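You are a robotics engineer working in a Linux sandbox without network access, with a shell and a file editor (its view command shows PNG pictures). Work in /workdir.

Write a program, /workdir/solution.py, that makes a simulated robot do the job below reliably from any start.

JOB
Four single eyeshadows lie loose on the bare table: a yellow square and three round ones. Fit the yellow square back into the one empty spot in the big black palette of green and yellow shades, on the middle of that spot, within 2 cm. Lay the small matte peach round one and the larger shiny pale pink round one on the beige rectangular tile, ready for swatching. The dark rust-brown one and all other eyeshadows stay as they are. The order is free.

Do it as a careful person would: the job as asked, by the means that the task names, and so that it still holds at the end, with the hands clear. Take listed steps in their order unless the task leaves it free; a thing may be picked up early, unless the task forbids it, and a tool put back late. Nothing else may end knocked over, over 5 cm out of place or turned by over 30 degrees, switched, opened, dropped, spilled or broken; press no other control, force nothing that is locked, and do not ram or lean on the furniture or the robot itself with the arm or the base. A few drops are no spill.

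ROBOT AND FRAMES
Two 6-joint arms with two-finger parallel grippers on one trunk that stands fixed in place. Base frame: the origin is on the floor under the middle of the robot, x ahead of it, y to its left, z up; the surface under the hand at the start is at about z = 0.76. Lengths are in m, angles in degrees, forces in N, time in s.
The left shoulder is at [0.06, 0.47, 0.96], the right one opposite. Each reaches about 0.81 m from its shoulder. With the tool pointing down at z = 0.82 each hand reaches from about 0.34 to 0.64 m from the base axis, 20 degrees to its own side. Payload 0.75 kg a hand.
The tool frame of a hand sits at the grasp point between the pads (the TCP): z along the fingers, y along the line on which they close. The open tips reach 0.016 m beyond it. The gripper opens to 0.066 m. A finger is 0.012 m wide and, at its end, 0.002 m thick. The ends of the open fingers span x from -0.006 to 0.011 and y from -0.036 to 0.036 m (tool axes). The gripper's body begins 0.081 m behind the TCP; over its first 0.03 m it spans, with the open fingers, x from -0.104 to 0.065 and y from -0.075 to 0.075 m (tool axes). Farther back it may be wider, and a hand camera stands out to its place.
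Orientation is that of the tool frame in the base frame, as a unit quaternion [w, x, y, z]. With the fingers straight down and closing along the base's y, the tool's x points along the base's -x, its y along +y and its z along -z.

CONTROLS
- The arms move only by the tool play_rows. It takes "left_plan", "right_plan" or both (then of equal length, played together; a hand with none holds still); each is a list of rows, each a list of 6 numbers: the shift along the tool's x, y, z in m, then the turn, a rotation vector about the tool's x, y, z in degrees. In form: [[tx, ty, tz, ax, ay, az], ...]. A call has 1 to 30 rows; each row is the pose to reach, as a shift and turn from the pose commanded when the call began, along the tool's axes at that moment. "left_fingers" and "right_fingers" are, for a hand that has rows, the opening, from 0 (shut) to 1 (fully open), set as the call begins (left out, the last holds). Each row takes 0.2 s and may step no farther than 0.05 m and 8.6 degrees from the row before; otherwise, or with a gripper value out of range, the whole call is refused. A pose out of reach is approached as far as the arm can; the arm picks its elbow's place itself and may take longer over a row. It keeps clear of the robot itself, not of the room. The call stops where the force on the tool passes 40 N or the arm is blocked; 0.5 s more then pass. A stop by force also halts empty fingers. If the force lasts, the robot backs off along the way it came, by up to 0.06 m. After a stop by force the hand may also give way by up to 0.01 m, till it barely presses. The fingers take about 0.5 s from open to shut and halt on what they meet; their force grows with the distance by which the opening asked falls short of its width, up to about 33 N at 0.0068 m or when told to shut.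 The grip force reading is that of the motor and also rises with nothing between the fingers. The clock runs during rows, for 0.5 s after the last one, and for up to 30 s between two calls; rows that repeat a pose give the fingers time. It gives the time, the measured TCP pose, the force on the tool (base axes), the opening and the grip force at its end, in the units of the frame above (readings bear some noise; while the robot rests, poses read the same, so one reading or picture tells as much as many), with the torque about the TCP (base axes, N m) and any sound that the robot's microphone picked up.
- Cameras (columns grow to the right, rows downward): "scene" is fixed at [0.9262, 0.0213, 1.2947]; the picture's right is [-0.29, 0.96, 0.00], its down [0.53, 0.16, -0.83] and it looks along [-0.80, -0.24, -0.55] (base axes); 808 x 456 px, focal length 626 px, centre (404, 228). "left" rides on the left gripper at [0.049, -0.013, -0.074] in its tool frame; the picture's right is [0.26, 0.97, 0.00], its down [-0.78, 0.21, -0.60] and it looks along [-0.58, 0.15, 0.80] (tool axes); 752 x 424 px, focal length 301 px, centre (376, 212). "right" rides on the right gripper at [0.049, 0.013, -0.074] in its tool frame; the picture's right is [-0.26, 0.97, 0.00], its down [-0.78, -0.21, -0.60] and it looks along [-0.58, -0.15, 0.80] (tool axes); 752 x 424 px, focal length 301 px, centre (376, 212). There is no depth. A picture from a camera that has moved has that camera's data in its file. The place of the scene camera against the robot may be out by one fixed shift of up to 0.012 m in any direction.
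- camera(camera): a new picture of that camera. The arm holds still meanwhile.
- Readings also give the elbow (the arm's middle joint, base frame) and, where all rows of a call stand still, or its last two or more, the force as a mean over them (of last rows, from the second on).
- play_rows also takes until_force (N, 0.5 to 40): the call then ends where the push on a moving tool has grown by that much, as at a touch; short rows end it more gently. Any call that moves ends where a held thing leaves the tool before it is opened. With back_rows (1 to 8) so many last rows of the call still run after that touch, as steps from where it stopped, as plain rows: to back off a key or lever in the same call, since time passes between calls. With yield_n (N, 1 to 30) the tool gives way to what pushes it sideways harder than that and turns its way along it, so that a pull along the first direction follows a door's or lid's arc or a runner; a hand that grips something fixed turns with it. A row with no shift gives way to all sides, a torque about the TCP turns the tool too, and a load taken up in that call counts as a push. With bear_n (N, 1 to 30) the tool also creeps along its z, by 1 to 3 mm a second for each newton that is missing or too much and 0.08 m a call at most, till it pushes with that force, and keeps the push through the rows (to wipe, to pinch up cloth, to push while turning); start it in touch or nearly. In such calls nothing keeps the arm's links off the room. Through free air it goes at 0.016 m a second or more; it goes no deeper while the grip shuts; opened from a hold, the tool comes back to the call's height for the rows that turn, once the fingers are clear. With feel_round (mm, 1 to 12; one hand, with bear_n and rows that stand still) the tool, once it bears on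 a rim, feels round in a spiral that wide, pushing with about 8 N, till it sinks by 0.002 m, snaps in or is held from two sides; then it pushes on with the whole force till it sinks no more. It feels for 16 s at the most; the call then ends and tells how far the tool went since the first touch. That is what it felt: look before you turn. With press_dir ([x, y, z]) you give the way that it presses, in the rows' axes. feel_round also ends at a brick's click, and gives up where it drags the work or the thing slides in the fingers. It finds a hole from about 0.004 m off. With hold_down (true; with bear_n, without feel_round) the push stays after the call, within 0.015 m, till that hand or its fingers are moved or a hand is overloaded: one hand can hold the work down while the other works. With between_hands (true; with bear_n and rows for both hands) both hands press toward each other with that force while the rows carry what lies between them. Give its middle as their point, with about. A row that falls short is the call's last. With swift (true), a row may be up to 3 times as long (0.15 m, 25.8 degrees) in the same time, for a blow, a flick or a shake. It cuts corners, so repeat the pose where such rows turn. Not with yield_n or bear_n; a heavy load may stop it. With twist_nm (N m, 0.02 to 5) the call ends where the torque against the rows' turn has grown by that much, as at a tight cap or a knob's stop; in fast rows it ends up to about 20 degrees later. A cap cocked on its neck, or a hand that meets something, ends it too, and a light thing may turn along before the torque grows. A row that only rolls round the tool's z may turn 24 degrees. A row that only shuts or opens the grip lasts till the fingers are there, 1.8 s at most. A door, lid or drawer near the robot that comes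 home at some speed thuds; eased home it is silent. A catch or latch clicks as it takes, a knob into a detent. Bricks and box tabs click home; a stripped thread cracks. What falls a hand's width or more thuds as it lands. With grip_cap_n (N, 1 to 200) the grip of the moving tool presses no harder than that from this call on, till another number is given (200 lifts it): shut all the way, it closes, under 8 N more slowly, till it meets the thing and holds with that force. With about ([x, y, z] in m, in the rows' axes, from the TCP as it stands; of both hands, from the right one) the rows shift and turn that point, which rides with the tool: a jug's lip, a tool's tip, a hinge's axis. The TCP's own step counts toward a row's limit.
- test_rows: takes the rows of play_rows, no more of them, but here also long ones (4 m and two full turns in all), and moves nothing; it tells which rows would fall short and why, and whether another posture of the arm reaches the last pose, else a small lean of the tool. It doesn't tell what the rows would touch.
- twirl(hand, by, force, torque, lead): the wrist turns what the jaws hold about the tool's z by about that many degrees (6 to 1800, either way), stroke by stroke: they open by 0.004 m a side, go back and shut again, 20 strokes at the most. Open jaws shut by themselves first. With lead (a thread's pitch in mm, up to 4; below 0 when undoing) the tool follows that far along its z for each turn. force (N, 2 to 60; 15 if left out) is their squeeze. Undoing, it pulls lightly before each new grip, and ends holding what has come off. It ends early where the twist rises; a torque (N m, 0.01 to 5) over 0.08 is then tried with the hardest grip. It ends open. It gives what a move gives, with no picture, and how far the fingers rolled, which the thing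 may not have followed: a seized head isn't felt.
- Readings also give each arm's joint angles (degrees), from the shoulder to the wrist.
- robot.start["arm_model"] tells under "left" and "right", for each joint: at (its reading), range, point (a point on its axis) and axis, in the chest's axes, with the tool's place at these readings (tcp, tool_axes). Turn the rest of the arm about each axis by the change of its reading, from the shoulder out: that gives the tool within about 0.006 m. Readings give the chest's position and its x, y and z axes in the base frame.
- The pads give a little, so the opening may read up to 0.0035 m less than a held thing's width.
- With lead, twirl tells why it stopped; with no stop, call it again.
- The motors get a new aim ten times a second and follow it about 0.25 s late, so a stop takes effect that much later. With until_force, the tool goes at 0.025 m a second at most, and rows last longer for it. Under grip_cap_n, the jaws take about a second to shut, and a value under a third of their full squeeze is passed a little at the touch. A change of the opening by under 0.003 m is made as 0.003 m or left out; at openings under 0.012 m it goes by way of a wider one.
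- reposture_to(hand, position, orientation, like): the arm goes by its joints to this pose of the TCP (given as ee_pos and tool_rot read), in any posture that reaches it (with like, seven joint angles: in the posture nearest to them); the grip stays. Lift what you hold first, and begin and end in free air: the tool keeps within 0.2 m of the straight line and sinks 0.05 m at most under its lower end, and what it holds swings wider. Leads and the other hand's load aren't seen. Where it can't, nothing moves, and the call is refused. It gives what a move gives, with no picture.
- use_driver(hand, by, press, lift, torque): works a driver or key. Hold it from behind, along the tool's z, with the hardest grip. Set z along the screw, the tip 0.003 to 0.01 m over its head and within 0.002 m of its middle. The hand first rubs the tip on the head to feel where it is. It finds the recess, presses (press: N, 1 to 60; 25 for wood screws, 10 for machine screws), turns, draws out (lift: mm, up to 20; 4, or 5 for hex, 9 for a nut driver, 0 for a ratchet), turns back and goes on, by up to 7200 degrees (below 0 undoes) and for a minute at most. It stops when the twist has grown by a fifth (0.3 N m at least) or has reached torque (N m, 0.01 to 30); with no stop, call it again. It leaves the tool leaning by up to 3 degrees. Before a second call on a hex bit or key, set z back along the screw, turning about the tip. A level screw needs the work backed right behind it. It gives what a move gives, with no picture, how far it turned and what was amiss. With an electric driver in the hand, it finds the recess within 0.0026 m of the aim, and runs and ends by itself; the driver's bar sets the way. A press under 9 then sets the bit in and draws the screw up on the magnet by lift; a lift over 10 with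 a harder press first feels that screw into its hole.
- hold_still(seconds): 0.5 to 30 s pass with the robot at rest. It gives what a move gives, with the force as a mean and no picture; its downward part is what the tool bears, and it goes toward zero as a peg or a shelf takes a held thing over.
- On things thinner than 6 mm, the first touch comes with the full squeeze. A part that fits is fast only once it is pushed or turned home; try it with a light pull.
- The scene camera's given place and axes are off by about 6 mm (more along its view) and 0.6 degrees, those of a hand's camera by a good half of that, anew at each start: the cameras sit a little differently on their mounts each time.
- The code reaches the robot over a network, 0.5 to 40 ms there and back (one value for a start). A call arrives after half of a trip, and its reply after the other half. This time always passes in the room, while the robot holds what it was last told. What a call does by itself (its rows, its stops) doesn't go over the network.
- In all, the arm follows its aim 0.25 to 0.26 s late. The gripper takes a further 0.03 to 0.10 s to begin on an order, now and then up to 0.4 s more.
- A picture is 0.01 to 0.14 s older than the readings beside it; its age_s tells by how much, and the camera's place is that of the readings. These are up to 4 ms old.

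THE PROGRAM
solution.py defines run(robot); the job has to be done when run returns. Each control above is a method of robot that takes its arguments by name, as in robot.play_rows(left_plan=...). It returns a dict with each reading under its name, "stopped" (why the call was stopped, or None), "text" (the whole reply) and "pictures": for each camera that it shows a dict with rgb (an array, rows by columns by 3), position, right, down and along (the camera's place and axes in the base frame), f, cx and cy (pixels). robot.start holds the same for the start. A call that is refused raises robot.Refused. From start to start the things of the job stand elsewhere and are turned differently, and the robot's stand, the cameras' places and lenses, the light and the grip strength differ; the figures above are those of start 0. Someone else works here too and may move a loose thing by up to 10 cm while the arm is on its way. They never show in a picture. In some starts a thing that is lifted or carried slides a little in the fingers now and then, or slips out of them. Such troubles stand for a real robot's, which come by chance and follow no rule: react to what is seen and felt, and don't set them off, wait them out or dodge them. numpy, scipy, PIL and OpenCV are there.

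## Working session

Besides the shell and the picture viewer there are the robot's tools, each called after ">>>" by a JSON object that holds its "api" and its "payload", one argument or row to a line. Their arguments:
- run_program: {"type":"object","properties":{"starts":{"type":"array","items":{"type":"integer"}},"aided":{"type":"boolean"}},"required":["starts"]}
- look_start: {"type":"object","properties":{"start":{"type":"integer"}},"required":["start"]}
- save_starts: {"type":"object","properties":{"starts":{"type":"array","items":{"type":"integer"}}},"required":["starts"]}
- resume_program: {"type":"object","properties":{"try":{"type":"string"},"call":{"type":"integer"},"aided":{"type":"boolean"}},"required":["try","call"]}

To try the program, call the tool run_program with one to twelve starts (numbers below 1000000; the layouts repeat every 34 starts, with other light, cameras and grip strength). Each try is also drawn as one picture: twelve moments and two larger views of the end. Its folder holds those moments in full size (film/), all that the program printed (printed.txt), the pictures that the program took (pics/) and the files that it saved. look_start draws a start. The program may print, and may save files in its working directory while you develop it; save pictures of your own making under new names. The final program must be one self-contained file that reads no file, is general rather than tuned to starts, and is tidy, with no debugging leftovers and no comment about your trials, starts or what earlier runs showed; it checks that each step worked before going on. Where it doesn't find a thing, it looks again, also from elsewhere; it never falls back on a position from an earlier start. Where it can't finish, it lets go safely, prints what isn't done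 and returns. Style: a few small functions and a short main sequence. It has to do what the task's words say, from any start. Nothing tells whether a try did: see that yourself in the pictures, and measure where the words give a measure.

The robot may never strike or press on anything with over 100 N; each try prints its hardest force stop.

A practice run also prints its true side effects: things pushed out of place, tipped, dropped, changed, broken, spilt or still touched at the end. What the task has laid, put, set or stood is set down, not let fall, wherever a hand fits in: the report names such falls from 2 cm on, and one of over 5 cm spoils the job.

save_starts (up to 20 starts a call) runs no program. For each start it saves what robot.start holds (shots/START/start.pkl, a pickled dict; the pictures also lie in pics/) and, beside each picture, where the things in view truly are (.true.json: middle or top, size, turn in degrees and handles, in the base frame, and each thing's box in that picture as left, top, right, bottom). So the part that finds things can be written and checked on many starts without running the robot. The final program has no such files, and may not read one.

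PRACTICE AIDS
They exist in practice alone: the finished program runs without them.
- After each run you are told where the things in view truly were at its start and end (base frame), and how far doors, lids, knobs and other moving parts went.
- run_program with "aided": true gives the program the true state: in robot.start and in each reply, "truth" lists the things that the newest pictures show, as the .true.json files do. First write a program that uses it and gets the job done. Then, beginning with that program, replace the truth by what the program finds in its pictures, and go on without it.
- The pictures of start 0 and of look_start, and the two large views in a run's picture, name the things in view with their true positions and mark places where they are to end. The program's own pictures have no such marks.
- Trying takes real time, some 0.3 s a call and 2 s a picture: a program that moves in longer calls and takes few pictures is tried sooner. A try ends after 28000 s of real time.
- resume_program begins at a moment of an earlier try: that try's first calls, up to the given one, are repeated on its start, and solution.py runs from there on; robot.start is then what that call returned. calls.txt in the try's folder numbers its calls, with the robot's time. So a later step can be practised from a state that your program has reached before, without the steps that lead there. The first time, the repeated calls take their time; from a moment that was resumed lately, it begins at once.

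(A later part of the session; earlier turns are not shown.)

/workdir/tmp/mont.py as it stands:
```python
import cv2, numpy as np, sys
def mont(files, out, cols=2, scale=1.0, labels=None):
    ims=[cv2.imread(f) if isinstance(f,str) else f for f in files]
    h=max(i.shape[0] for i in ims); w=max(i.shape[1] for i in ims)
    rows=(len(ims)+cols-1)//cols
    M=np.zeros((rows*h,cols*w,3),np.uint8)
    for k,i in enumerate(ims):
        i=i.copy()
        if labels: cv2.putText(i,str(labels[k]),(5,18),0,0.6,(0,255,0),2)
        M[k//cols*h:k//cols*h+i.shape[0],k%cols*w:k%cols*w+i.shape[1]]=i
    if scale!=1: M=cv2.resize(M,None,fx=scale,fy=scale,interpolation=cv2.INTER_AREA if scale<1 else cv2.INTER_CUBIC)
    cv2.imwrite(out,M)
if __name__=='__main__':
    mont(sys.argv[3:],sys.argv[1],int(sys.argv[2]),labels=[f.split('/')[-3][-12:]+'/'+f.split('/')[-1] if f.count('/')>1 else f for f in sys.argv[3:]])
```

View /workdir/tmp/a.png

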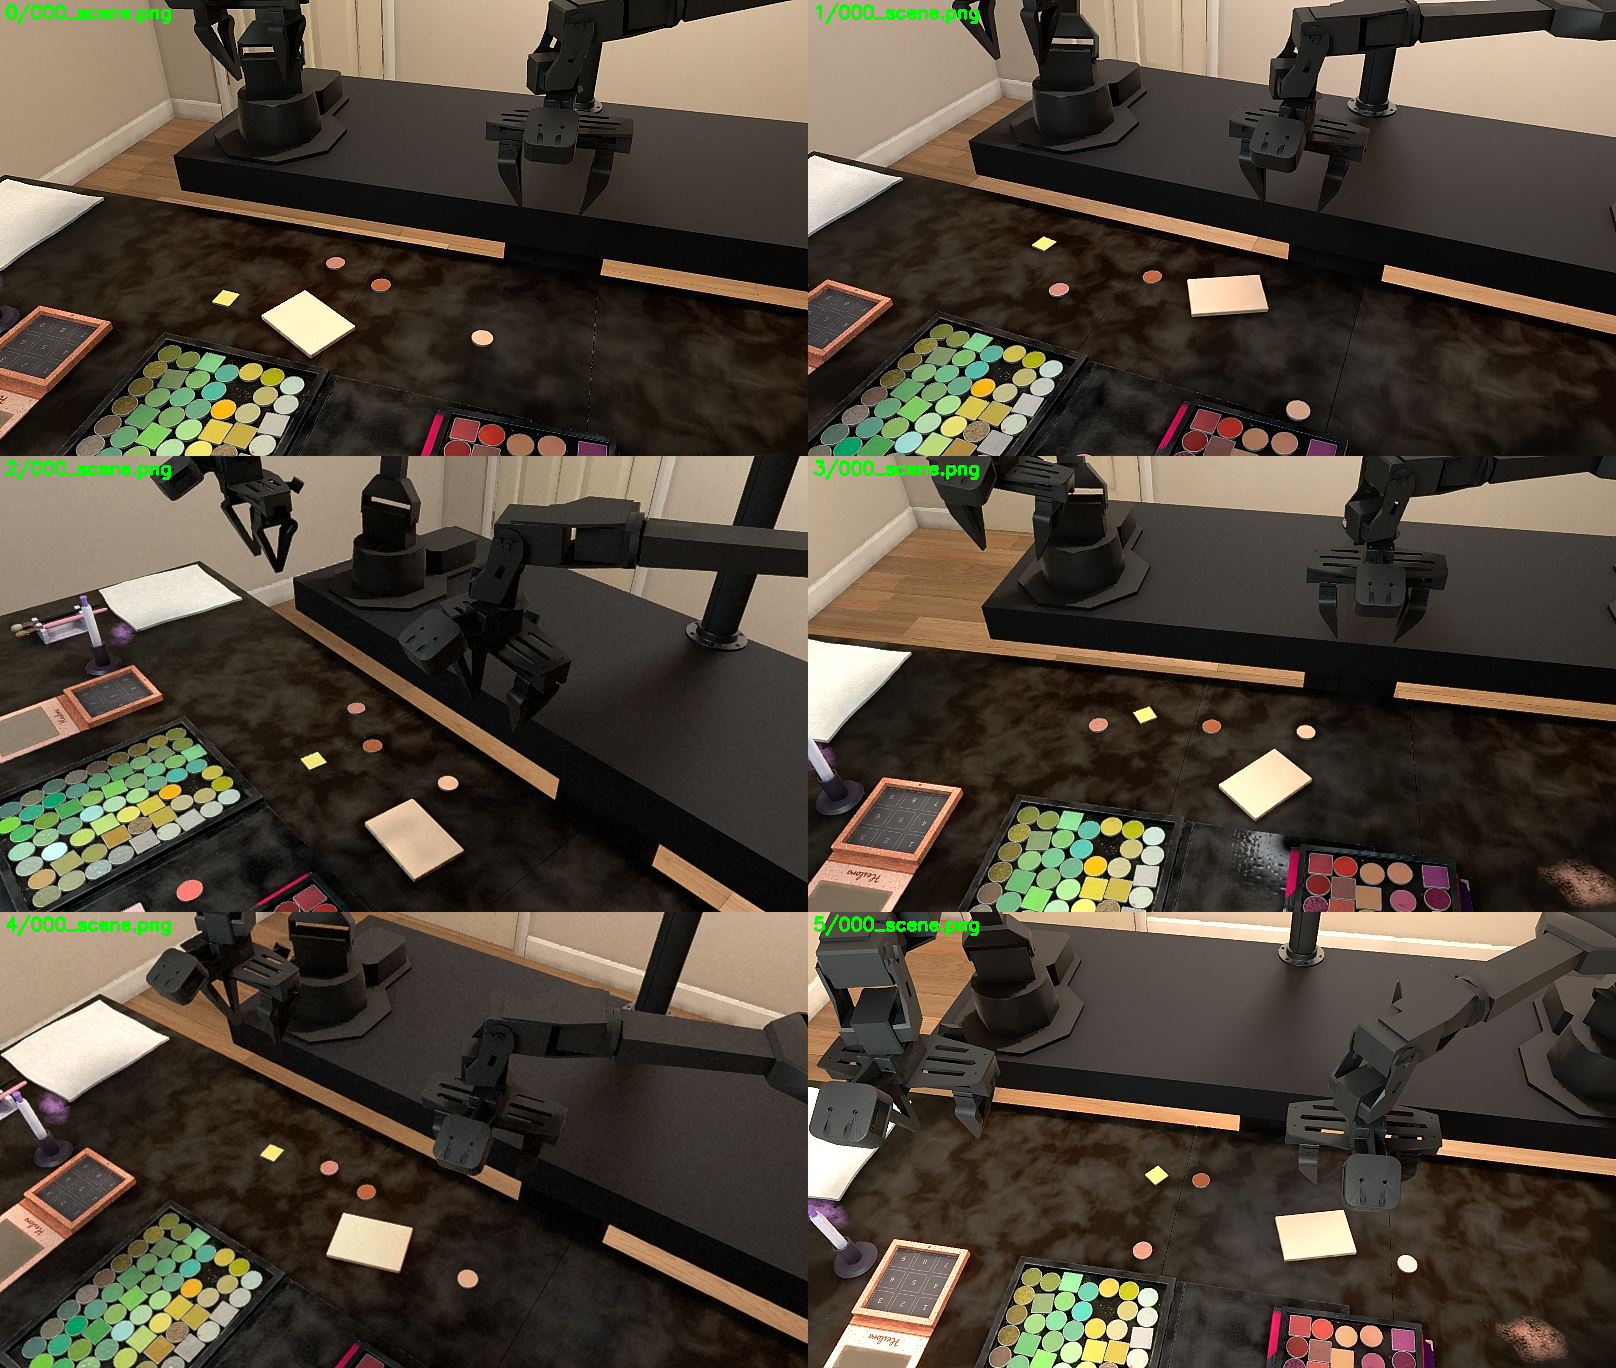

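View /workdir/tmp/b.png

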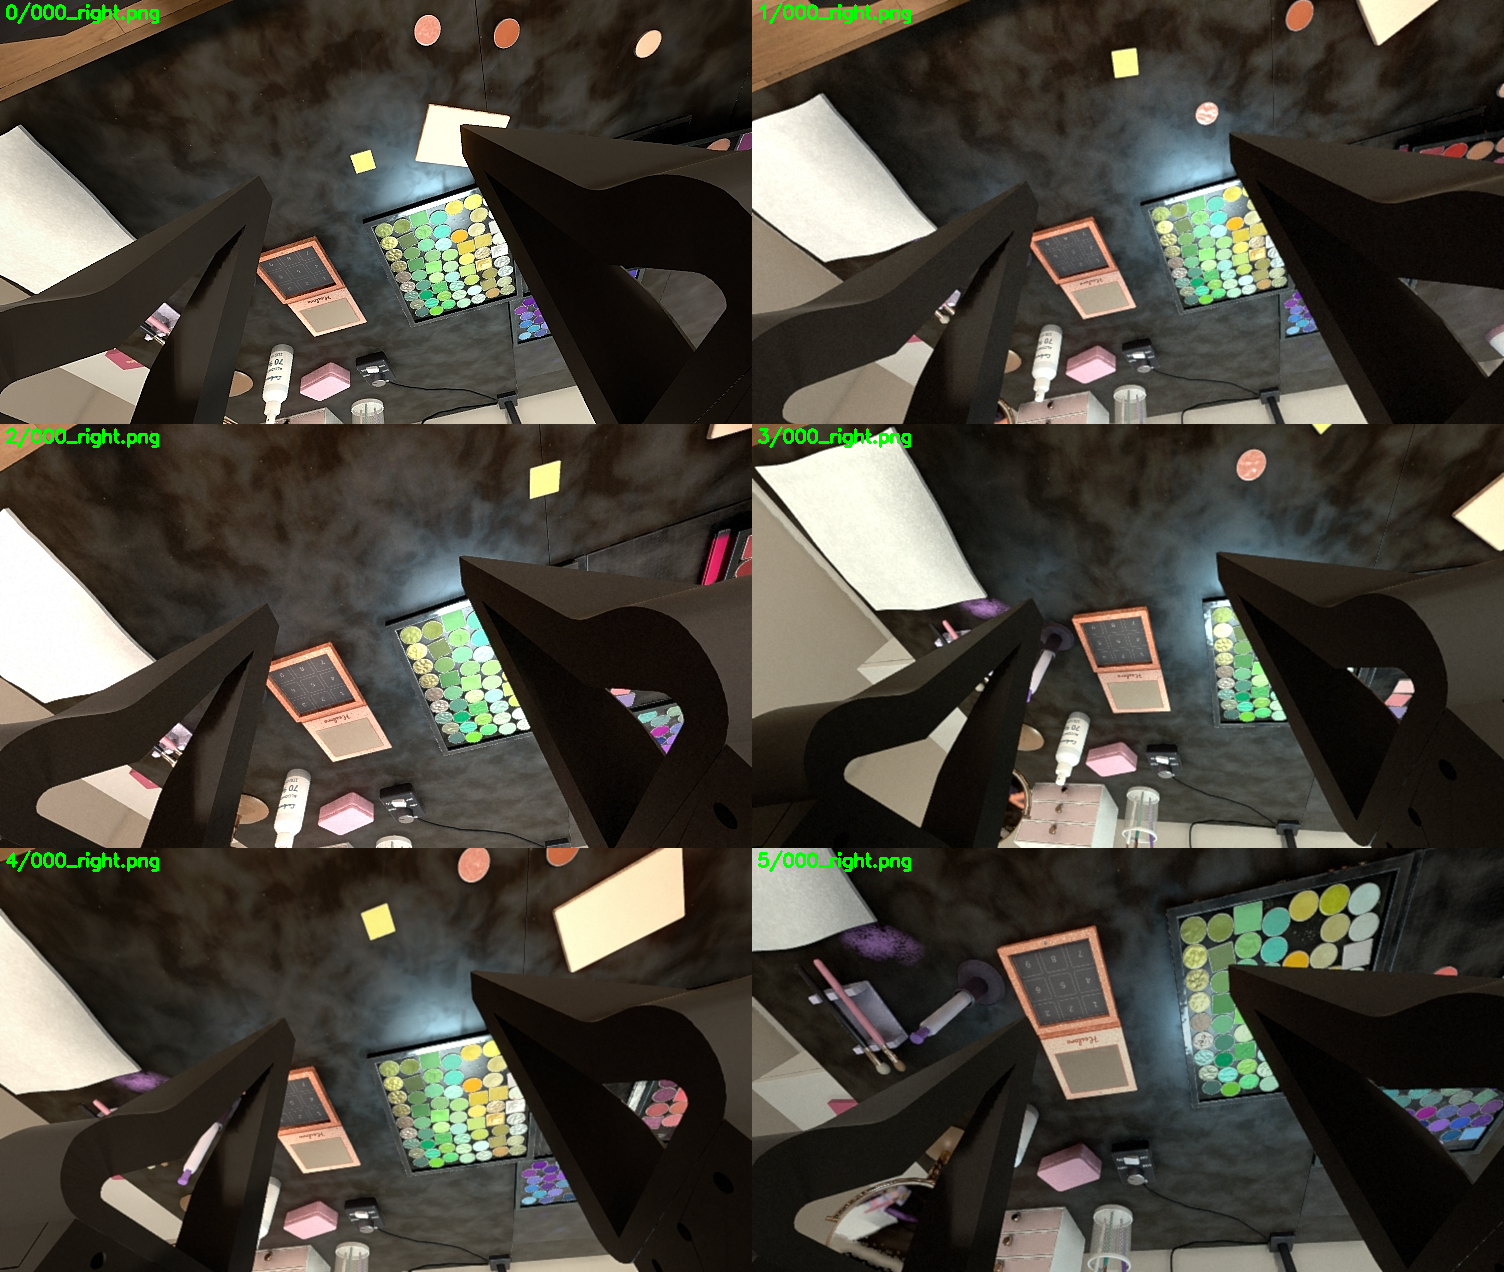

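```bash
cd /workdir; cat > tmp/truth.py <<'E'
import json,pickle,numpy as np
N={'yellow':'square light lemon matte eyeshadow','gap':'gap among the yellow eyeshadows','peach':'round peach matte eyeshadow','pink':'round salmon metallic eyeshadow','rust':'round dusty rust matte eyeshadow','tile':'swatch tile'}
def truth(s):
    T={}
    for c in ['scene','right','left']:
        for t in json.load(open(f'/workdir/shots/{s}/pics/000_{c}.true.json'))['things']: T[t['name']]=t
    return {k:T.get(n) for k,n in N.items()},T
def start(s): return pickle.load(open(f'/workdir/shots/{s}/start.pkl','rb'))
E
python3 - <<'E'
import sys; sys.path.insert(0,'tmp')
from truth import *
for s in range(20,40):
    T,A=truth(s); d=start(s)
    o=f'{s:2d} '
    for n,t in T.items():
        o+= (f"{n} {t.get('centre',t.get('top'))[:2]} {t['yaw']:.0f} | " if t else 'NONE | ')
    print(o)
for s in range(40):
    d=start(s); p=d['pictures']['scene']; print(s,p['position'],p['along'],p['f'],d['pictures']['right']['f'],d['pictures']['left']['f'], d['arm_model']['left']['point'][1], d['chest position'])
print(truth(5)[1].keys())
E
python3 - <<'E'
import sys; sys.path.insert(0,'/workdir/tmp')
from mont import mont
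mont([f'/workdir/shots/{s}/pics/000_scene.png' for s in range(6,34)],'/workdir/tmp/a.png',4,0.6,labels=list(range(6,34)))
E
```

```text
20 yellow [0.295, -0.336] 77 | gap [0.531, -0.3] -90 | peach [0.458, 0.008] 164 | pink [0.391, -0.239] -42 | rust [0.31, -0.21] -90 | tile [0.294, -0.11] 88 | 
21 yellow [0.306, -0.295] 168 | gap [0.531, -0.3] -90 | peach [0.276, 0.013] 174 | pink [0.339, -0.275] 165 | rust [0.31, -0.21] -90 | tile [0.421, -0.012] -171 | 
22 yellow [0.403, -0.238] 71 | gap [0.581, -0.3] -90 | peach [0.469, 0.071] -28 | pink [0.391, -0.278] 117 | rust [0.36, -0.21] -90 | tile [0.348, -0.141] 111 | 
23 yellow [0.435, -0.243] -86 | gap [0.531, -0.3] -90 | peach [0.453, 0.049] -154 | pink [0.338, -0.325] 4 | rust [0.31, -0.21] -90 | tile [0.327, -0.062] 57 | 
24 yellow [0.416, -0.405] 74 | gap [0.531, -0.3] -90 | peach [0.325, 0.056] 97 | pink [0.381, -0.252] 47 | rust [0.31, -0.21] -90 | tile [0.418, -0.124] -176 | 
25 yellow [0.395, -0.397] -50 | gap [0.531, -0.3] -90 | peach [0.36, 0.077] 6 | pink [0.386, -0.303] -177 | rust [0.31, -0.21] -90 | tile [0.329, -0.132] 95 | 
26 yellow [0.401, -0.382] 12 | gap [0.531, -0.3] -90 | peach [0.448, -0.054] 38 | pink [0.363, -0.212] 176 | rust [0.31, -0.21] -90 | tile [0.282, -0.128] -79 | 
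27 yellow [0.269, -0.304] 36 | gap [0.531, -0.3] -90 | peach [0.321, 0.011] 5 | pink [0.313, -0.177] -72 | rust [0.31, -0.21] -90 | tile [0.31, -0.092] -38 | 
28 yellow [0.375, -0.37] -156 | gap [0.531, -0.3] -90 | peach [0.403, -0.07] 23 | pink [0.449, -0.248] -171 | rust [0.31, -0.21] -90 | tile [0.335, -0.021] 14 | 
29 yellow [0.358, -0.386] -45 | gap [0.531, -0.3] -90 | peach [0.31, 0.034] 115 | pink [0.421, -0.285] 75 | NONE | tile [0.41, -0.135] -11 | 
30 yellow [0.325, -0.271] 120 | gap [0.531, -0.3] -90 | peach [0.307, -0.02] -73 | pink [0.391, -0.383] 90 | rust [0.31, -0.21] -90 | tile [0.385, -0.187] 27 | 
31 yellow [0.32, -0.29] 3 | gap [0.531, -0.3] -90 | peach [0.453, 0.053] -78 | pink [0.372, -0.386] -82 | NONE | tile [0.365, -0.133] -63 | 
32 yellow [0.441, -0.332] 76 | gap [0.531, -0.3] -90 | peach [0.311, -0.115] 12 | pink [0.292, -0.165] -71 | rust [0.31, -0.21] -90 | tile [0.388, -0.231] -58 | 
33 yellow [0.345, -0.29] -70 | gap [0.531, -0.3] -90 | peach [0.354, -0.08] 118 | pink [0.446, -0.266] 126 | rust [0.31, -0.21] -90 | tile [0.43, -0.084] 15 | 
34 yellow [0.393, -0.395] -93 | gap [0.531, -0.3] -90 | peach [0.371, -0.061] 75 | pink [0.281, -0.287] -148 | rust [0.31, -0.21] -90 | tile [0.406, -0.273] 152 | 
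35 yellow [0.298, -0.391] 80 | gap [0.531, -0.3] -90 | peach [0.46, 0.034] 113 | pink [0.38, -0.315] 110 | rust [0.31, -0.21] -90 | tile [0.31, -0.101] 27 | 
36 yellow [0.389, -0.237] -96 | gap [0.531, -0.3] -90 | peach [0.283, -0.09] -30 | pink [0.274, -0.293] -104 | rust [0.31, -0.21] -90 | tile [0.378, -0.051] 174 | 
37 yellow [0.303, -0.309] -141 | gap [0.531, -0.3] -90 | peach [0.299, -0.078] 3 | pink [0.334, -0.369] -44 | rust [0.31, -0.21] -90 | tile [0.402, -0.124] -130 | 
38 yellow [0.329, -0.374] -174 | gap [0.531, -0.3] -90 | peach [0.351, -0.019] 127 | pink [0.304, -0.283] 91 | rust [0.31, -0.21] -90 | tile [0.376, -0.155] -161 | 
39 yellow [0.311, -0.178] 51 | gap [0.531, -0.2] -90 | peach [0.404, 0.188] -57 | pink [0.44, -0.169] 48 | rust [0.31, -0.11] -90 | tile [0.379, 0.063] 16 | 
0 [0.9262 0.0213 1.2947] [-0.7973 -0.2438 -0.5521] 626.4 301.3 301.3 [0.06, 0.47, 0.0] [-0.0001, -0.0001, 0.9599]
1 [0.9217 0.1043 1.3183] [-0.7674 -0.293  -0.5703] 626.4 301.3 301.3 [0.06, 0.47, 0.0] [-0.0, 0.0001, 0.9601]
2 [0.7144 0.3187 1.3269] [-0.5414 -0.6238 -0.5636] 626.4 301.3 301.3 [0.06, 0.47, 0.0] [-0.0, 0.0003, 0.9599]
3 [ 0.9331 -0.0956  1.3914] [-0.7526 -0.1257 -0.6463] 626.4 301.3 301.3 [0.06, 0.47, 0.0] [-0.0001, 0.0, 0.9598]
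4 [0.7333 0.1491 1.4759] [-0.5705 -0.3882 -0.7237] 626.4 301.3 301.3 [0.06, 0.47, 0.0] [-0.0001, 0.0002, 0.96]
5 [ 0.8315 -0.0072  1.4863] [-0.649  -0.1067 -0.7533] 591.8 301.3 301.3 [0.06, 0.47, 0.0] [-0.0001, -0.0002, 0.9601]
6 [ 0.7226 -0.3478  1.5446] [-0.5072  0.2155 -0.8345] 494.7 301.3 301.3 [0.06, 0.47, 0.0] [-0.0001, -0.0, 0.9599]
7 [ 0.6065 -0.6112  1.4317] [-0.3338  0.5964 -0.73  ] 521.8 301.3 301.3 [0.06, 0.47, 0.0] [-0.0001, 0.0001, 0.96]
8 [0.8517 0.2482 1.2687] [-0.6797 -0.5299 -0.5071] 626.4 301.3 301.3 [0.06, 0.47, 0.0] [0.0002, -0.0, 0.9601]
9 [ 0.6431 -0.6567  1.4493] [-0.4264  0.5532 -0.7156] 558.0 301.3 301.3 [0.06, 0.47, 0.0] [0.0, 0.0, 0.9599]
10 [ 0.891  -0.3404  1.3665] [-0.7372  0.1713 -0.6536] 527.8 301.3 301.3 [0.06, 0.47, 0.0] [-0.0001, 0.0001, 0.96]
11 [-0.25   -0.3722  1.4344] [ 0.7032  0.3024 -0.6434] 626.4 301.3 301.3 [0.06, 0.47, 0.0] [-0.0, 0.0001, 0.9599]
12 [ 0.7745 -0.2453  1.5509] [-0.5433  0.0683 -0.8367] 586.6 301.3 301.3 [0.06, 0.47, 0.0] [0.0001, 0.0001, 0.9599]
13 [ 0.9746 -0.3429  1.2973] [-0.7989  0.201  -0.5668] 612.7 301.3 301.3 [0.06, 0.47, 0.0] [-0.0, -0.0001, 0.9601]
14 [-0.1063 -0.4108  1.4494] [ 0.5852  0.4539 -0.6719] 626.4 301.3 301.3 [0.06, 0.47, 0.0] [-0.0, -0.0, 0.96]
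15 [0.8148 0.2568 1.3498] [-0.6433 -0.5012 -0.5788] 626.4 301.3 301.3 [0.06, 0.47, 0.0] [0.0001, 0.0, 0.96]
16 [-0.0379 -0.4391  1.5299] [ 0.4596  0.4027 -0.7916] 626.4 301.3 301.3 [0.06, 0.47, 0.0] [-0.0001, -0.0001, 0.96]
17 [ 0.7461 -0.4551  1.4533] [-0.5497  0.3472 -0.7598] 488.3 301.3 301.3 [0.06, 0.47, 0.0] [-0.0001, -0.0, 0.96]
18 [ 0.8519 -0.0319  1.4557] [-0.6705 -0.128  -0.7308] 626.4 301.3 301.3 [0.06, 0.47, 0.0] [0.0002, 0.0001, 0.96]
19 [-0.124  -0.4094  1.5557] [ 0.5156  0.3749 -0.7705] 626.4 301.3 301.3 [0.06, 0.47, 0.0] [0.0001, -0.0001, 0.96]
20 [ 1.0112 -0.5798  1.6574] [-0.6025  0.3791 -0.7023] 626.4 301.3 301.3 [0.06, 0.47, 0.0] [0.0002, 0.0001, 0.96]
21 [0.7171 0.3713 1.3732] [-0.5324 -0.5933 -0.6037] 626.4 301.3 301.3 [0.06, 0.47, 0.0] [-0.0001, -0.0001, 0.96]
22 [ 0.7779 -0.5284  1.4209] [-0.4929  0.4896 -0.7193] 490.6 301.3 301.3 [0.06, 0.47, 0.0] [0.0, -0.0001, 0.9601]
23 [0.6893 0.2269 1.5131] [-0.4481 -0.432  -0.7827] 605.3 301.3 301.3 [0.06, 0.47, 0.0] [-0.0001, -0.0, 0.96]
24 [0.6613 0.4452 1.3848] [-0.471  -0.6586 -0.5869] 626.4 301.3 301.3 [0.06, 0.47, 0.0] [0.0, 0.0001, 0.9602]
25 [0.7741 0.0887 1.5492] [-0.535  -0.3187 -0.7824] 626.4 301.3 301.3 [0.06, 0.47, 0.0] [0.0, -0.0001, 0.96]
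26 [-0.1233 -0.308   1.5156] [ 0.619   0.2092 -0.757 ] 626.4 301.3 301.3 [0.06, 0.47, 0.0] [-0.0002, -0.0, 0.96]
27 [ 0.819  -0.4429  1.3979] [-0.6401  0.3227 -0.6972] 507.0 301.3 301.3 [0.06, 0.47, 0.0] [0.0001, 0.0, 0.9601]
28 [0.5321 0.2362 1.5496] [-0.3121 -0.4942 -0.8114] 626.4 301.3 301.3 [0.06, 0.47, 0.0] [-0.0, -0.0, 0.96]
29 [ 0.5897 -0.6357  1.5253] [-0.3578  0.5522 -0.753 ] 511.8 301.3 301.3 [0.06, 0.47, 0.0] [0.0001, -0.0, 0.96]
30 [0.6468 0.3438 1.4332] [-0.4669 -0.608  -0.6422] 626.4 301.3 301.3 [0.06, 0.47, 0.0] [-0.0001, -0.0, 0.9601]
31 [0.8035 0.1285 1.442 ] [-0.6157 -0.3113 -0.7239] 610.1 301.3 301.3 [0.06, 0.47, 0.0] [0.0001, 0.0001, 0.9601]
32 [0.7213 0.2686 1.33  ] [-0.5608 -0.6028 -0.5676] 626.4 301.3 301.3 [0.06, 0.47, 0.0] [0.0, -0.0001, 0.96]
33 [0.9001 0.1029 1.287 ] [-0.7555 -0.3712 -0.5398] 626.4 301.3 301.3 [0.06, 0.47, 0.0] [0.0, -0.0001, 0.9601]
34 [-0.1444 -0.345   1.4852] [ 0.6259  0.2648 -0.7336] 626.4 301.3 301.3 [0.06, 0.47, 0.0] [0.0001, 0.0, 0.9601]
35 [0.5936 0.2228 1.5364] [-0.3495 -0.4632 -0.8145] 540.7 301.3 301.3 [0.06, 0.47, 0.0] [-0.0, -0.0001, 0.96]
36 [ 0.8734 -0.4435  1.3211] [-0.7271  0.3041 -0.6155] 525.1 301.3 301.3 [0.06, 0.47, 0.0] [-0.0001, -0.0001, 0.9602]
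37 [ 0.881  -0.3534  1.394 ] [-0.7042  0.1673 -0.69  ] 565.2 301.3 301.3 [0.06, 0.47, 0.0] [0.0001, -0.0001, 0.96]
38 [0.6153 0.3608 1.3967] [-0.4257 -0.6521 -0.6274] 626.4 301.3 301.3 [0.06, 0.47, 0.0] [-0.0001, -0.0001, 0.9601]
39 [0.7497 0.4986 1.3328] [-0.5309 -0.6242 -0.5731] 626.4 301.3 301.3 [0.06, 0.47, 0.0] [0.0001, 0.0001, 0.9602]
dict_keys(['square light lemon matte eyeshadow', 'gap among the yellow eyeshadows', 'round peach matte eyeshadow', 'swatch tile', 'round salmon metallic eyeshadow', 'round scarlet matte eyeshadow', 'round apricot matte eyeshadow', 'square brick satin eyeshadow', 'round apricot satin eyeshadow', 'square dusty raspberry satin eyeshadow', 'square rosewood shimmer eyeshadow', 'round brick satin eyeshadow', 'square apricot matte eyeshadow', 'round deep watermelon pink matte eyeshadow', 'round burgundy metallic eyeshadow', 'square deep coral satin eyeshadow'])
```

View /workdir/tmp/a.png

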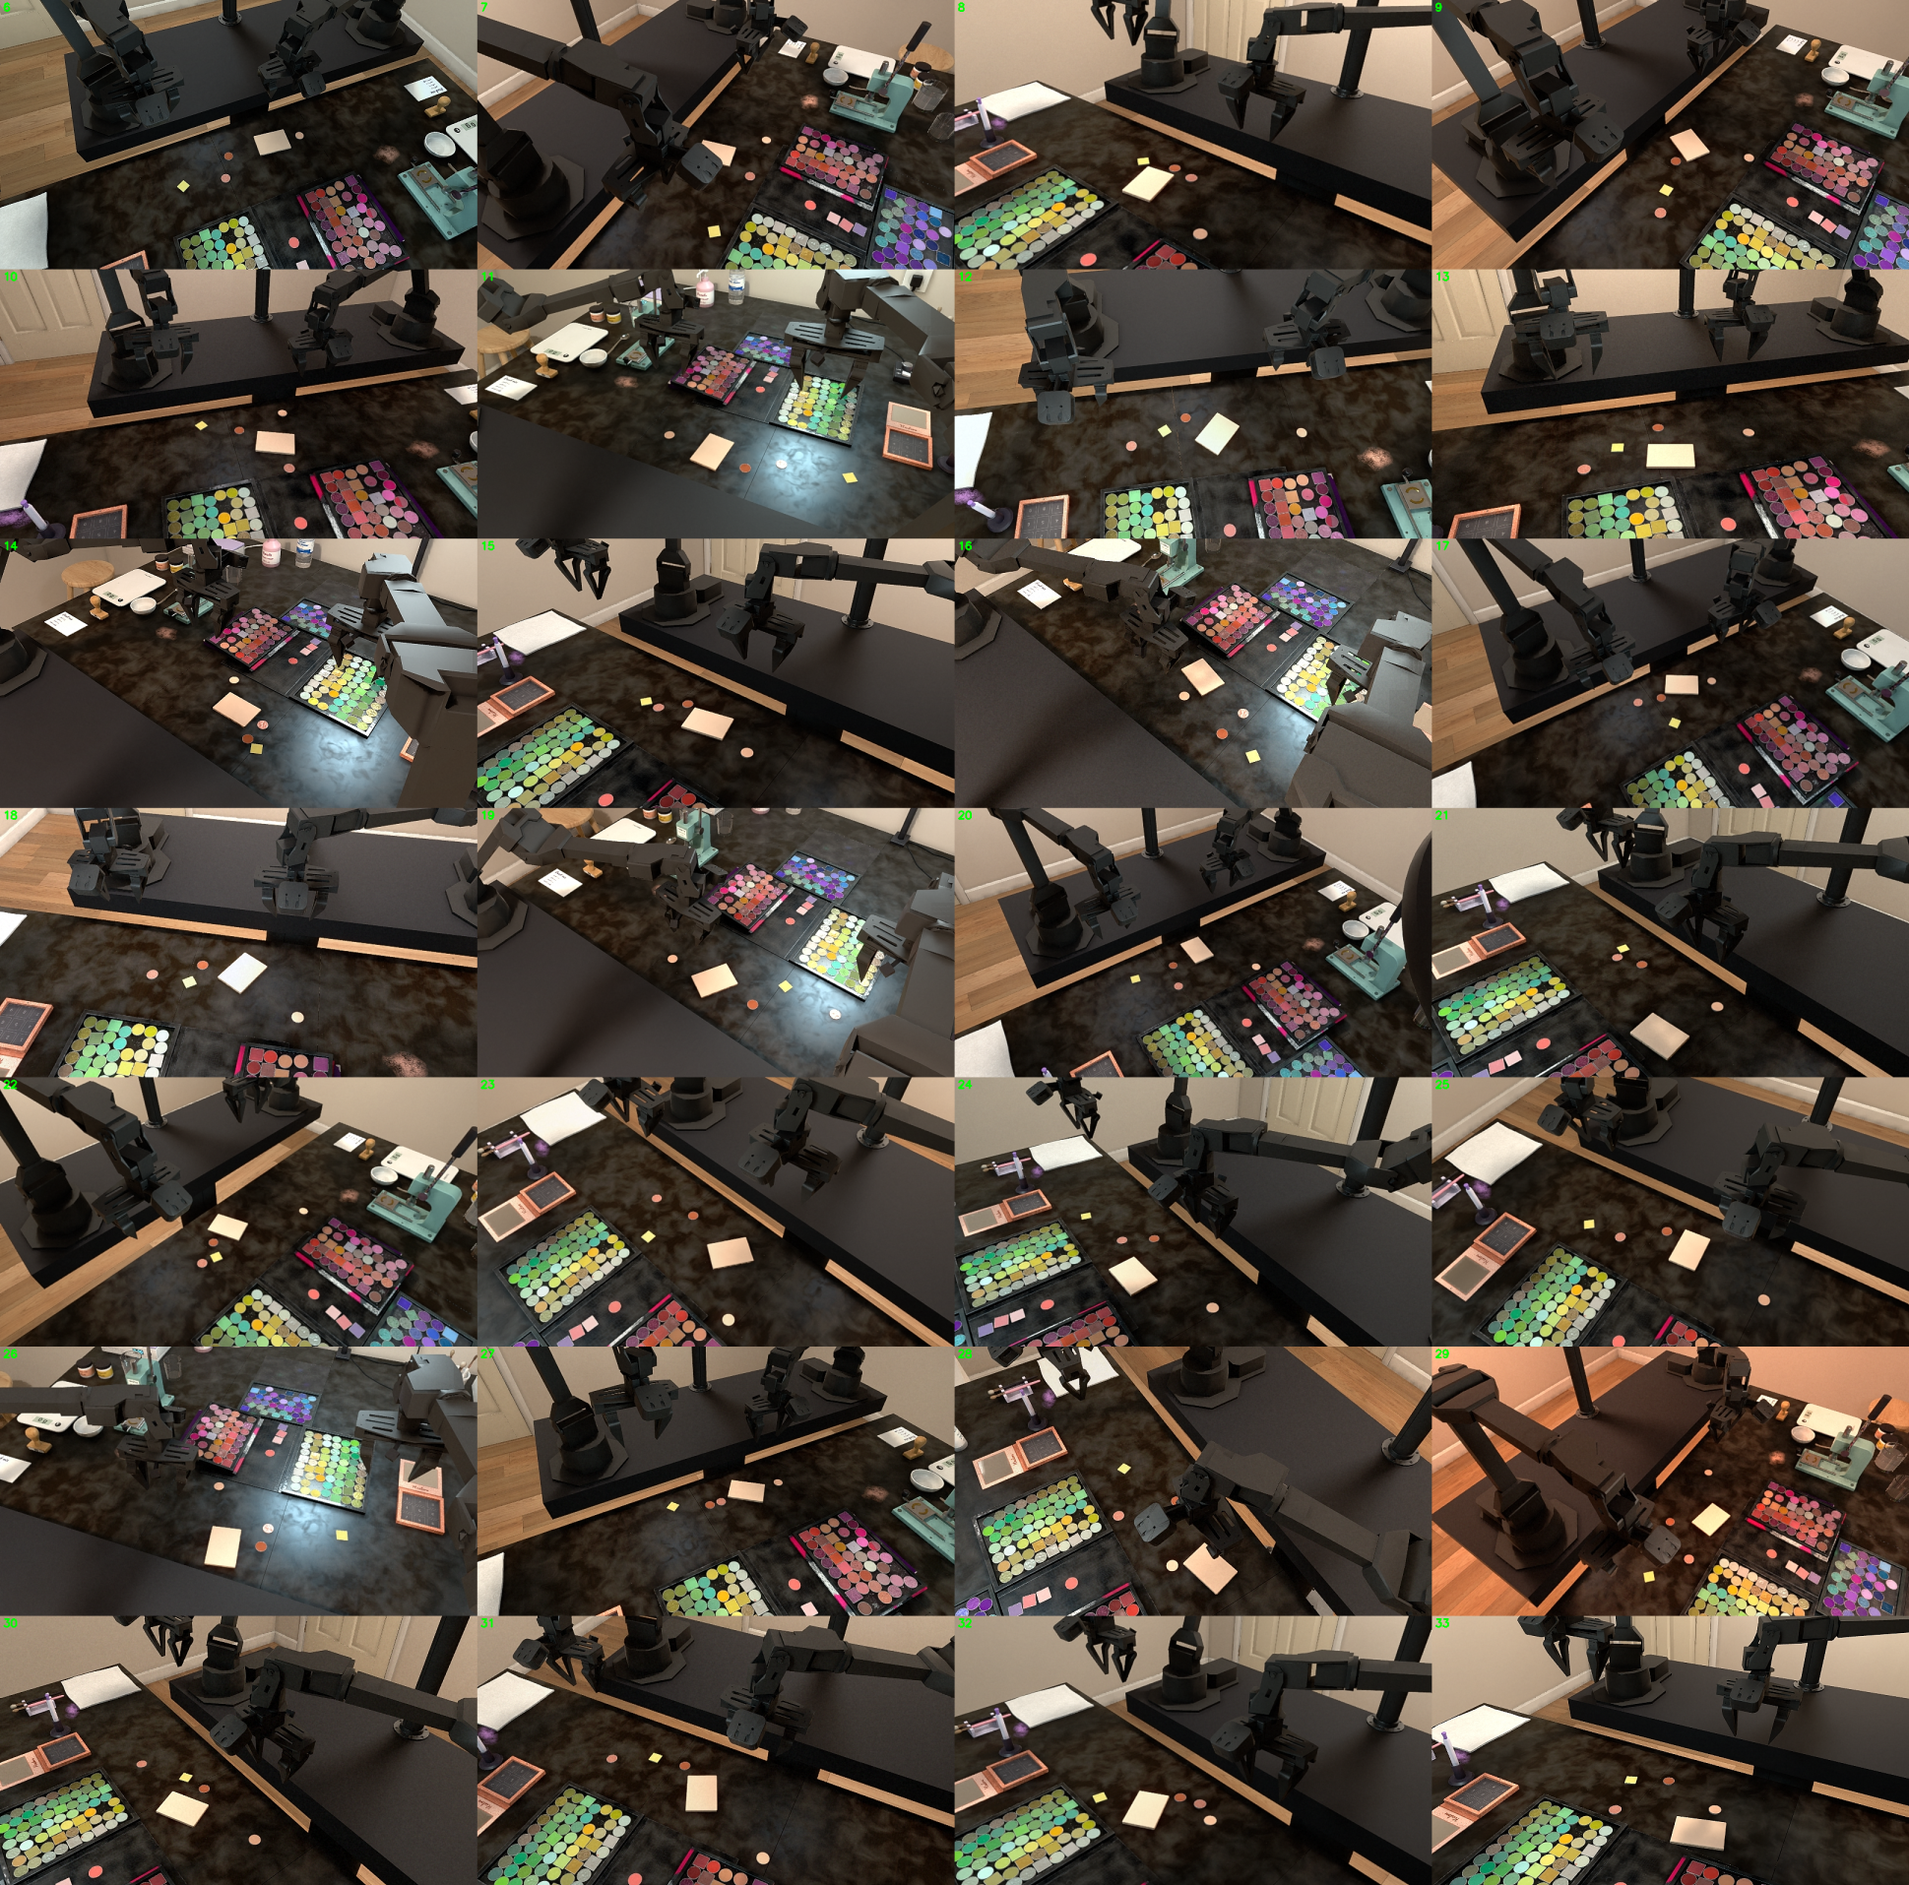

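```bash
cd /workdir; cat >> tmp/truth.py <<'E'
import cv2
def proj(p,P):
    d=np.asarray(P,float)-p['position']; z=d@p['along']
    return np.stack([p['cx']+p['f']*(d@p['right'])/z,p['cy']+p['f']*(d@p['down'])/z],-1)
def ortho(p,x0,x1,y0,y1,z,res=0.001,interp=cv2.INTER_CUBIC):
    xs=np.arange(x1,x0,-res); ys=np.arange(y1,y0,-res)
    X,Y=np.meshgrid(xs,ys,indexing='ij')
    uv=proj(p,np.stack([X,Y,np.full_like(X,z)],-1)).astype(np.float32)
    return cv2.remap(p['rgb'],uv[...,0],uv[...,1],interp)
E
python3 - <<'E'
import sys; sys.path.insert(0,'/workdir/tmp')
from mont import mont
from truth import *
ims=[]
for s,c in [(12,'scene'),(3,'scene'),(5,'right'),(18,'scene'),(26,'scene'),(25,'scene')]:
    T,A=truth(s); d=start(s); g=T['gap']['top']
    im=ortho(d['pictures'][c],g[0]-.08,g[0]+.08,g[1]-.08,g[1]+.08,0.767,0.0003)
    h=im.shape[0]//2
    cv2.rectangle(im,(h-50,h-45),(h+50,h+45),(255,0,0),1)
    ims.append(im[...,::-1].copy())
mont(ims,'/workdir/tmp/a.png',3)
E
```

```text
(no output)
```

View /workdir/tmp/a.png

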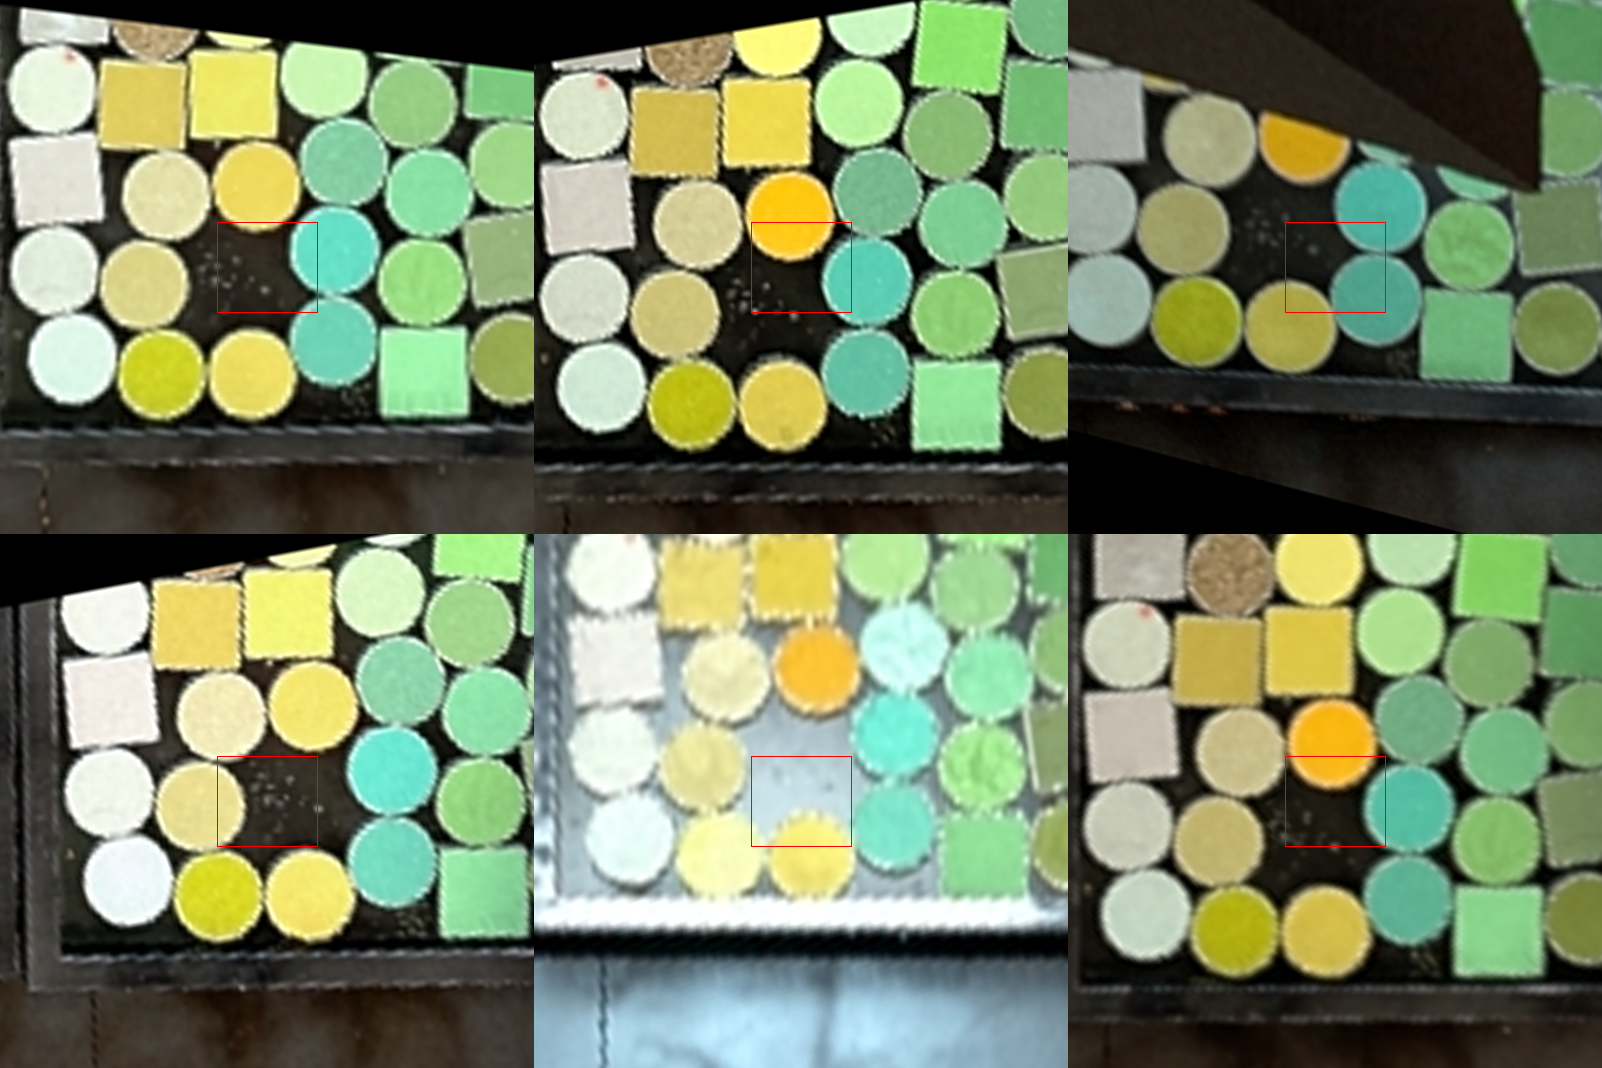

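```bash
cd /workdir; cat > tmp/lib0.py <<'E'
import numpy as np, pickle, time
from scipy.spatial.transform import Rotation as Rot
def quat(q): return Rot.from_quat([q[1],q[2],q[3],q[0]]).as_matrix()
DOWN=np.diag([-1.,1,-1])
def down(yaw=0,lean=0): return Rot.from_euler('z',yaw,degrees=True).as_matrix()@Rot.from_euler('y',-lean,degrees=True).as_matrix()@DOWN
LOG=[]
class Arm:
    def __init__(s,robot,side):
        s.robot,s.side=robot,side; s.read(robot.start); s.cp,s.cR=s.p.copy(),s.R.copy()
    def read(s,r):
        s.r=r; s.p=np.array(r[s.side+'_ee_pos']); s.R=quat(r[s.side+'_tool_rot']); s.w=r[s.side+'_width']
    def rows(s,p,R,step=0.03,n=None,hold=0):
        d=s.cR.T@(np.array(p)-s.cp); w=Rot.from_matrix(s.cR.T@R).as_rotvec(degrees=True)
        n=n or max(1,int(np.ceil(max(np.linalg.norm(d)/step,np.linalg.norm(w)/7))))
        rows=[list(map(float,np.r_[d,w]*(k+1)/n)) for k in range(n)]
        return rows+[rows[-1]]*hold
    def go(s,p=None,R=None,f=None,step=0.03,n=None,hold=0,tag='',**kw):
        p=s.cp if p is None else np.array(p,float); R=s.cR if R is None else R
        a={s.side+'_plan':s.rows(p,R,step,n,hold)}
        if f is not None: a[s.side+'_fingers']=f
        r=s.robot.play_rows(**a,**kw); s.read(r); s.cp,s.cR=p.copy(),R.copy()
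        print(tag,'t=%.1f'%r['clock'],'cmd',np.round(p,4),'err',np.round((s.p-p)*1e3,1),'rot',np.round(Rot.from_matrix(s.R@R.T).as_rotvec(degrees=True),2),'F',r[s.side+'_ft_force'],'w',s.w,r[s.side+'_gripper_force'],r['stopped'],list(r['pictures']))
        LOG.append(dict(kind='move',tag=tag,side=s.side,cp=p.copy(),cR=R.copy(),r=r))
        return r
    def pic(s,cam=None,tag=''):
        r=s.robot.camera(camera=cam or s.side); LOG.append(dict(kind='pic',tag=tag,side=s.side,r=r)); return r
def dump(): pickle.dump(LOG,open('log.pkl','wb'))
def thing(r,name): 
    for t in r['truth']:
        if name in t['name']: return t
E
cat tmp/lib0.py > solution.py; cat >> solution.py <<'E'
def run(robot):
    print(robot.start.keys()); print(type(robot.start['truth']), str(robot.start['truth'])[:500])
    print([m for m in dir(robot) if not m.startswith('_')])
    a=Arm(robot,'right')
    r=a.go([0.45,-0.3,0.95],down(0)); print(r['text']); print(r.keys())
    r=a.pic(); print(r['text']); print(r.keys())
    for z in (0.90,0.85,0.82,0.80):
        a.go([0.531,-0.3,z],down(0)); a.pic()
    a.go(f=0.6); a.pic()
    a.go(f=0.4); a.pic()
    a.go(f=0.0,hold=3); a.pic()
    a.go([0.531,-0.3,0.83],f=0.6)
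    for ax in range(3):
        for d in [1,1,1,1,1,1,-1,-1,-1,-1,-1,-1,-1,-1]:
            p=a.cp.copy(); p[ax]+=d*0.001; a.go(p,tag='step')
    a.pic()
    a.go([0.531,-0.3,0.83],down(90)); a.pic()
    a.go([0.531,-0.3,0.83],down(0)); a.pic()
    a.go([0.531,-0.3,0.83],down(-90)); a.pic()
    a.go([0.393,-0.395,0.86],down(0)); a.pic()
    a.go([0.393,-0.395,0.81],down(0)); a.pic(); a.pic('scene')
    r=a.go([0.393,-0.395,0.76],down(0),f=0.7,until_force=5); print(r['text']); a.pic(); a.pic('scene')
    r=robot.hold_still(seconds=1); print(r['text'])
    dump()
E
```

```text
(no output)
```

>>> {"api": "run_program", "payload": {
  "starts": [0],
  "aided": true
}}

```text
start 0: the program ran to its end; ended at 59 s after 75 calls; force stops 0; side effects: none; picture: runs/003_start0/film.png
truly, at the start (base frame, m): square light lemon matte eyeshadow middle [0.393, -0.395, 0.762], turned -93.0 degrees; gap among the yellow eyeshadows top [0.531, -0.3, 0.764], turned -90.0 degrees; round peach matte eyeshadow middle [0.371, -0.061, 0.762], turned 75.0 degrees; swatch tile middle [0.406, -0.273, 0.763], turned 152.0 degrees; round salmon metallic eyeshadow middle [0.281, -0.287, 0.762], turned -148.0 degrees; round dusty rust matte eyeshadow middle [0.31, -0.21, 0.762], turned -90.0 degrees; round scarlet matte eyeshadow middle [0.521, -0.023, 0.779], turned -90.0 degrees; round apricot satin eyeshadow middle [0.523, 0.034, 0.785], turned -90.0 degrees; round apricot matte eyeshadow middle [0.527, 0.005, 0.782], turned -90.0 degrees; square brick satin eyeshadow middle [0.521, -0.05, 0.776], turned -91.0 degrees; square dusty raspberry satin eyeshadow middle [0.524, 0.07, 0.788], turned -90.0 degrees; square rosewood shimmer eyeshadow middle [0.549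, -0.025, 0.779], turned -91.0 degrees; round brick satin eyeshadow middle [0.547, -0.052, 0.776], turned -90.0 degrees; square apricot matte eyeshadow middle [0.557, 0.001, 0.782], turned -91.0 degrees; round burgundy metallic eyeshadow middle [0.551, 0.07, 0.788], turned -90.0 degrees; round deep watermelon pink matte eyeshadow middle [0.557, 0.036, 0.785], turned -90.0 degrees
truly, at the end (base frame, m): square light lemon matte eyeshadow middle [0.311, -0.451, 0.762], turned -89.0 degrees; gap among the yellow eyeshadows top [0.531, -0.3, 0.764], turned -90.0 degrees; round peach matte eyeshadow middle [0.371, -0.061, 0.762], turned 75.0 degrees; swatch tile middle [0.406, -0.273, 0.763], turned 152.0 degrees; round salmon metallic eyeshadow middle [0.281, -0.287, 0.762], turned -148.0 degrees; round olive shimmer eyeshadow middle [0.504, -0.403, 0.766], turned -90.0 degrees; round olive satin eyeshadow middle [0.507, -0.376, 0.766], turned -90.0 degrees; square fern green matte eyeshadow middle [0.503, -0.35, 0.766], turned -90.0 degrees; round khaki glitter eyeshadow middle [0.531, -0.404, 0.766], turned -90.0 degrees; round jade satin eyeshadow middle [0.513, -0.323, 0.766], turned -90.0 degrees; round leaf green satin eyeshadow middle [0.53, -0.349, 0.766], turned -90.0 degrees; square moss matte eyeshadow middle [0.537, -0.376, 0.766], turned -81.0 degrees; round mustard satin eyeshadow middle [0.503, -0.298, 0.766], turned -90.0 degrees; round jade satin eyeshadow middle [0.54, -0.323, 0.766], turned -90.0 degrees; round olive metallic eyeshadow middle [0.557, -0.403, 0.766], turned -90.0 degrees; round chartreuse shimmer eyeshadow middle [0.503, -0.272, 0.766], turned -90.0 degrees
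 w 0.04 0.1 None []
 t=47.6 cmd [ 0.531 -0.3    0.83 ] err [-2.2 -0.5 -7.9] rot [-0.34  1.15  0.46] F [-4.5, -2.7, -1.2] w 0.04 0.0 None []
 t=50.7 cmd [ 0.531 -0.3    0.83 ] err [-2.2 -0.8 -9. ] rot [-0.41  1.05  0.49] F [14.2, 4.3, -1.4] w 0.04 0.2 None []
 t=53.9 cmd [ 0.393 -0.395  0.86 ] err [-1.1  1.5 -7.7] rot [-0.34  1.49 -0.11] F [13.4, 4.6, -2.9] w 0.04 0.0 None []
 t=54.8 cmd [ 0.393 -0.395  0.81 ] err [1.9 1.9 6. ] rot [ 0.11 -0.23  0.  ] F [2.8, 1.2, 5.7] w 0.04 0.2 None []
 t=57.4 cmd [ 0.393 -0.395  0.76 ] err [ 2.   1.8 16.5] rot [ 0.11 -0.34 -0.23] F [0.4, 0.2, 2.2] w 0.0462 0.5 stopped in row 2 (right hand): the force on the tool changed by as much as was asked; the commanded pose now lies on the row's line, as far along as the tool got []
clock: 57.4
left_ee_pos: [0.2886, -0.0065, 0.92]
left_tool_rot: [-0.003, 0.002, 1.0, 0.006]
left_ft_force: [0.9, 0.0, 0.4]
left_ft_torque: [-0.03, 0.04, 0.02]
left_width: 0.066
left_gripper_force: 0.0
left_joint angles: [64.4, 38.6, 0.0, 58.6, 0.1, 83.5, 64.1]
left_elbow: [0.161, 0.2591, 1.1571]
right_ee_pos: [0.395, -0.3932, 0.7765]
right_tool_rot: [0.003, 0.002, 1.0, 0.001]
right_ft_force: [0.4, 0.2, 2.2]
right_ft_torque: [-0.14, -0.36, -0.06]
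right_width: 0.0462
right_gripper_force: 0.5
right_joint angles: [12.9, 21.3, 0.0, 122.4, 0.1, 35.9, 13.0]
right_elbow: [0.2198, -0.433, 1.2179]
right joints allow a turn about the tool's z of: [160.0, -180.0]
chest position: [-0.0002, 0.0, 0.9599]
chest axes: [[1.0, 0.0, 0.0002], [0.0, 1.0, -0.0001], [-0.0002, 0.0001, 1.0]]
stopped in row 2 (right hand): the force on the tool changed by as much as was asked; the commanded pose now lies on the row's line, as far along as the tool got
clock: 59.0
left_ee_pos: [0.2886, -0.0065, 0.92]
left_tool_rot: [-0.003, 0.002, 1.0, 0.006]
left_ft_force: [-0.4, -1.3, -0.6]
left_mean force: [0.36, -0.23, -0.14]
left_ft_torque: [-0.01, 0.03, -0.01]
left_width: 0.066
left_gripper_force: 0.1
left_joint angles: [64.4, 38.6, 0.0, 58.6, 0.1, 83.5, 64.1]
left_elbow: [0.161, 0.2591, 1.1571]
right_ee_pos: [0.395, -0.3932, 0.7766]
right_tool_rot: [0.003, 0.002, 1.0, 0.001]
right_ft_force: [0.1, 0.2, 1.9]
right_mean force: [0.5, 0.04, 1.77]
right_ft_torque: [-0.12, -0.13, 0.01]
right_width: 0.0461
right_gripper_force: 0.4
right_joint angles: [12.9, 21.3, 0.0, 122.4, 0.1, 36.0, 13.0]
right_elbow: [0.2198, -0.433, 1.2179]
chest position: [-0.0002, -0.0001, 0.9599]
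chest axes: [[1.0, 0.0, 0.0001], [0.0, 1.0, -0.0001], [-0.0001, 0.0001, 1.0]]
```

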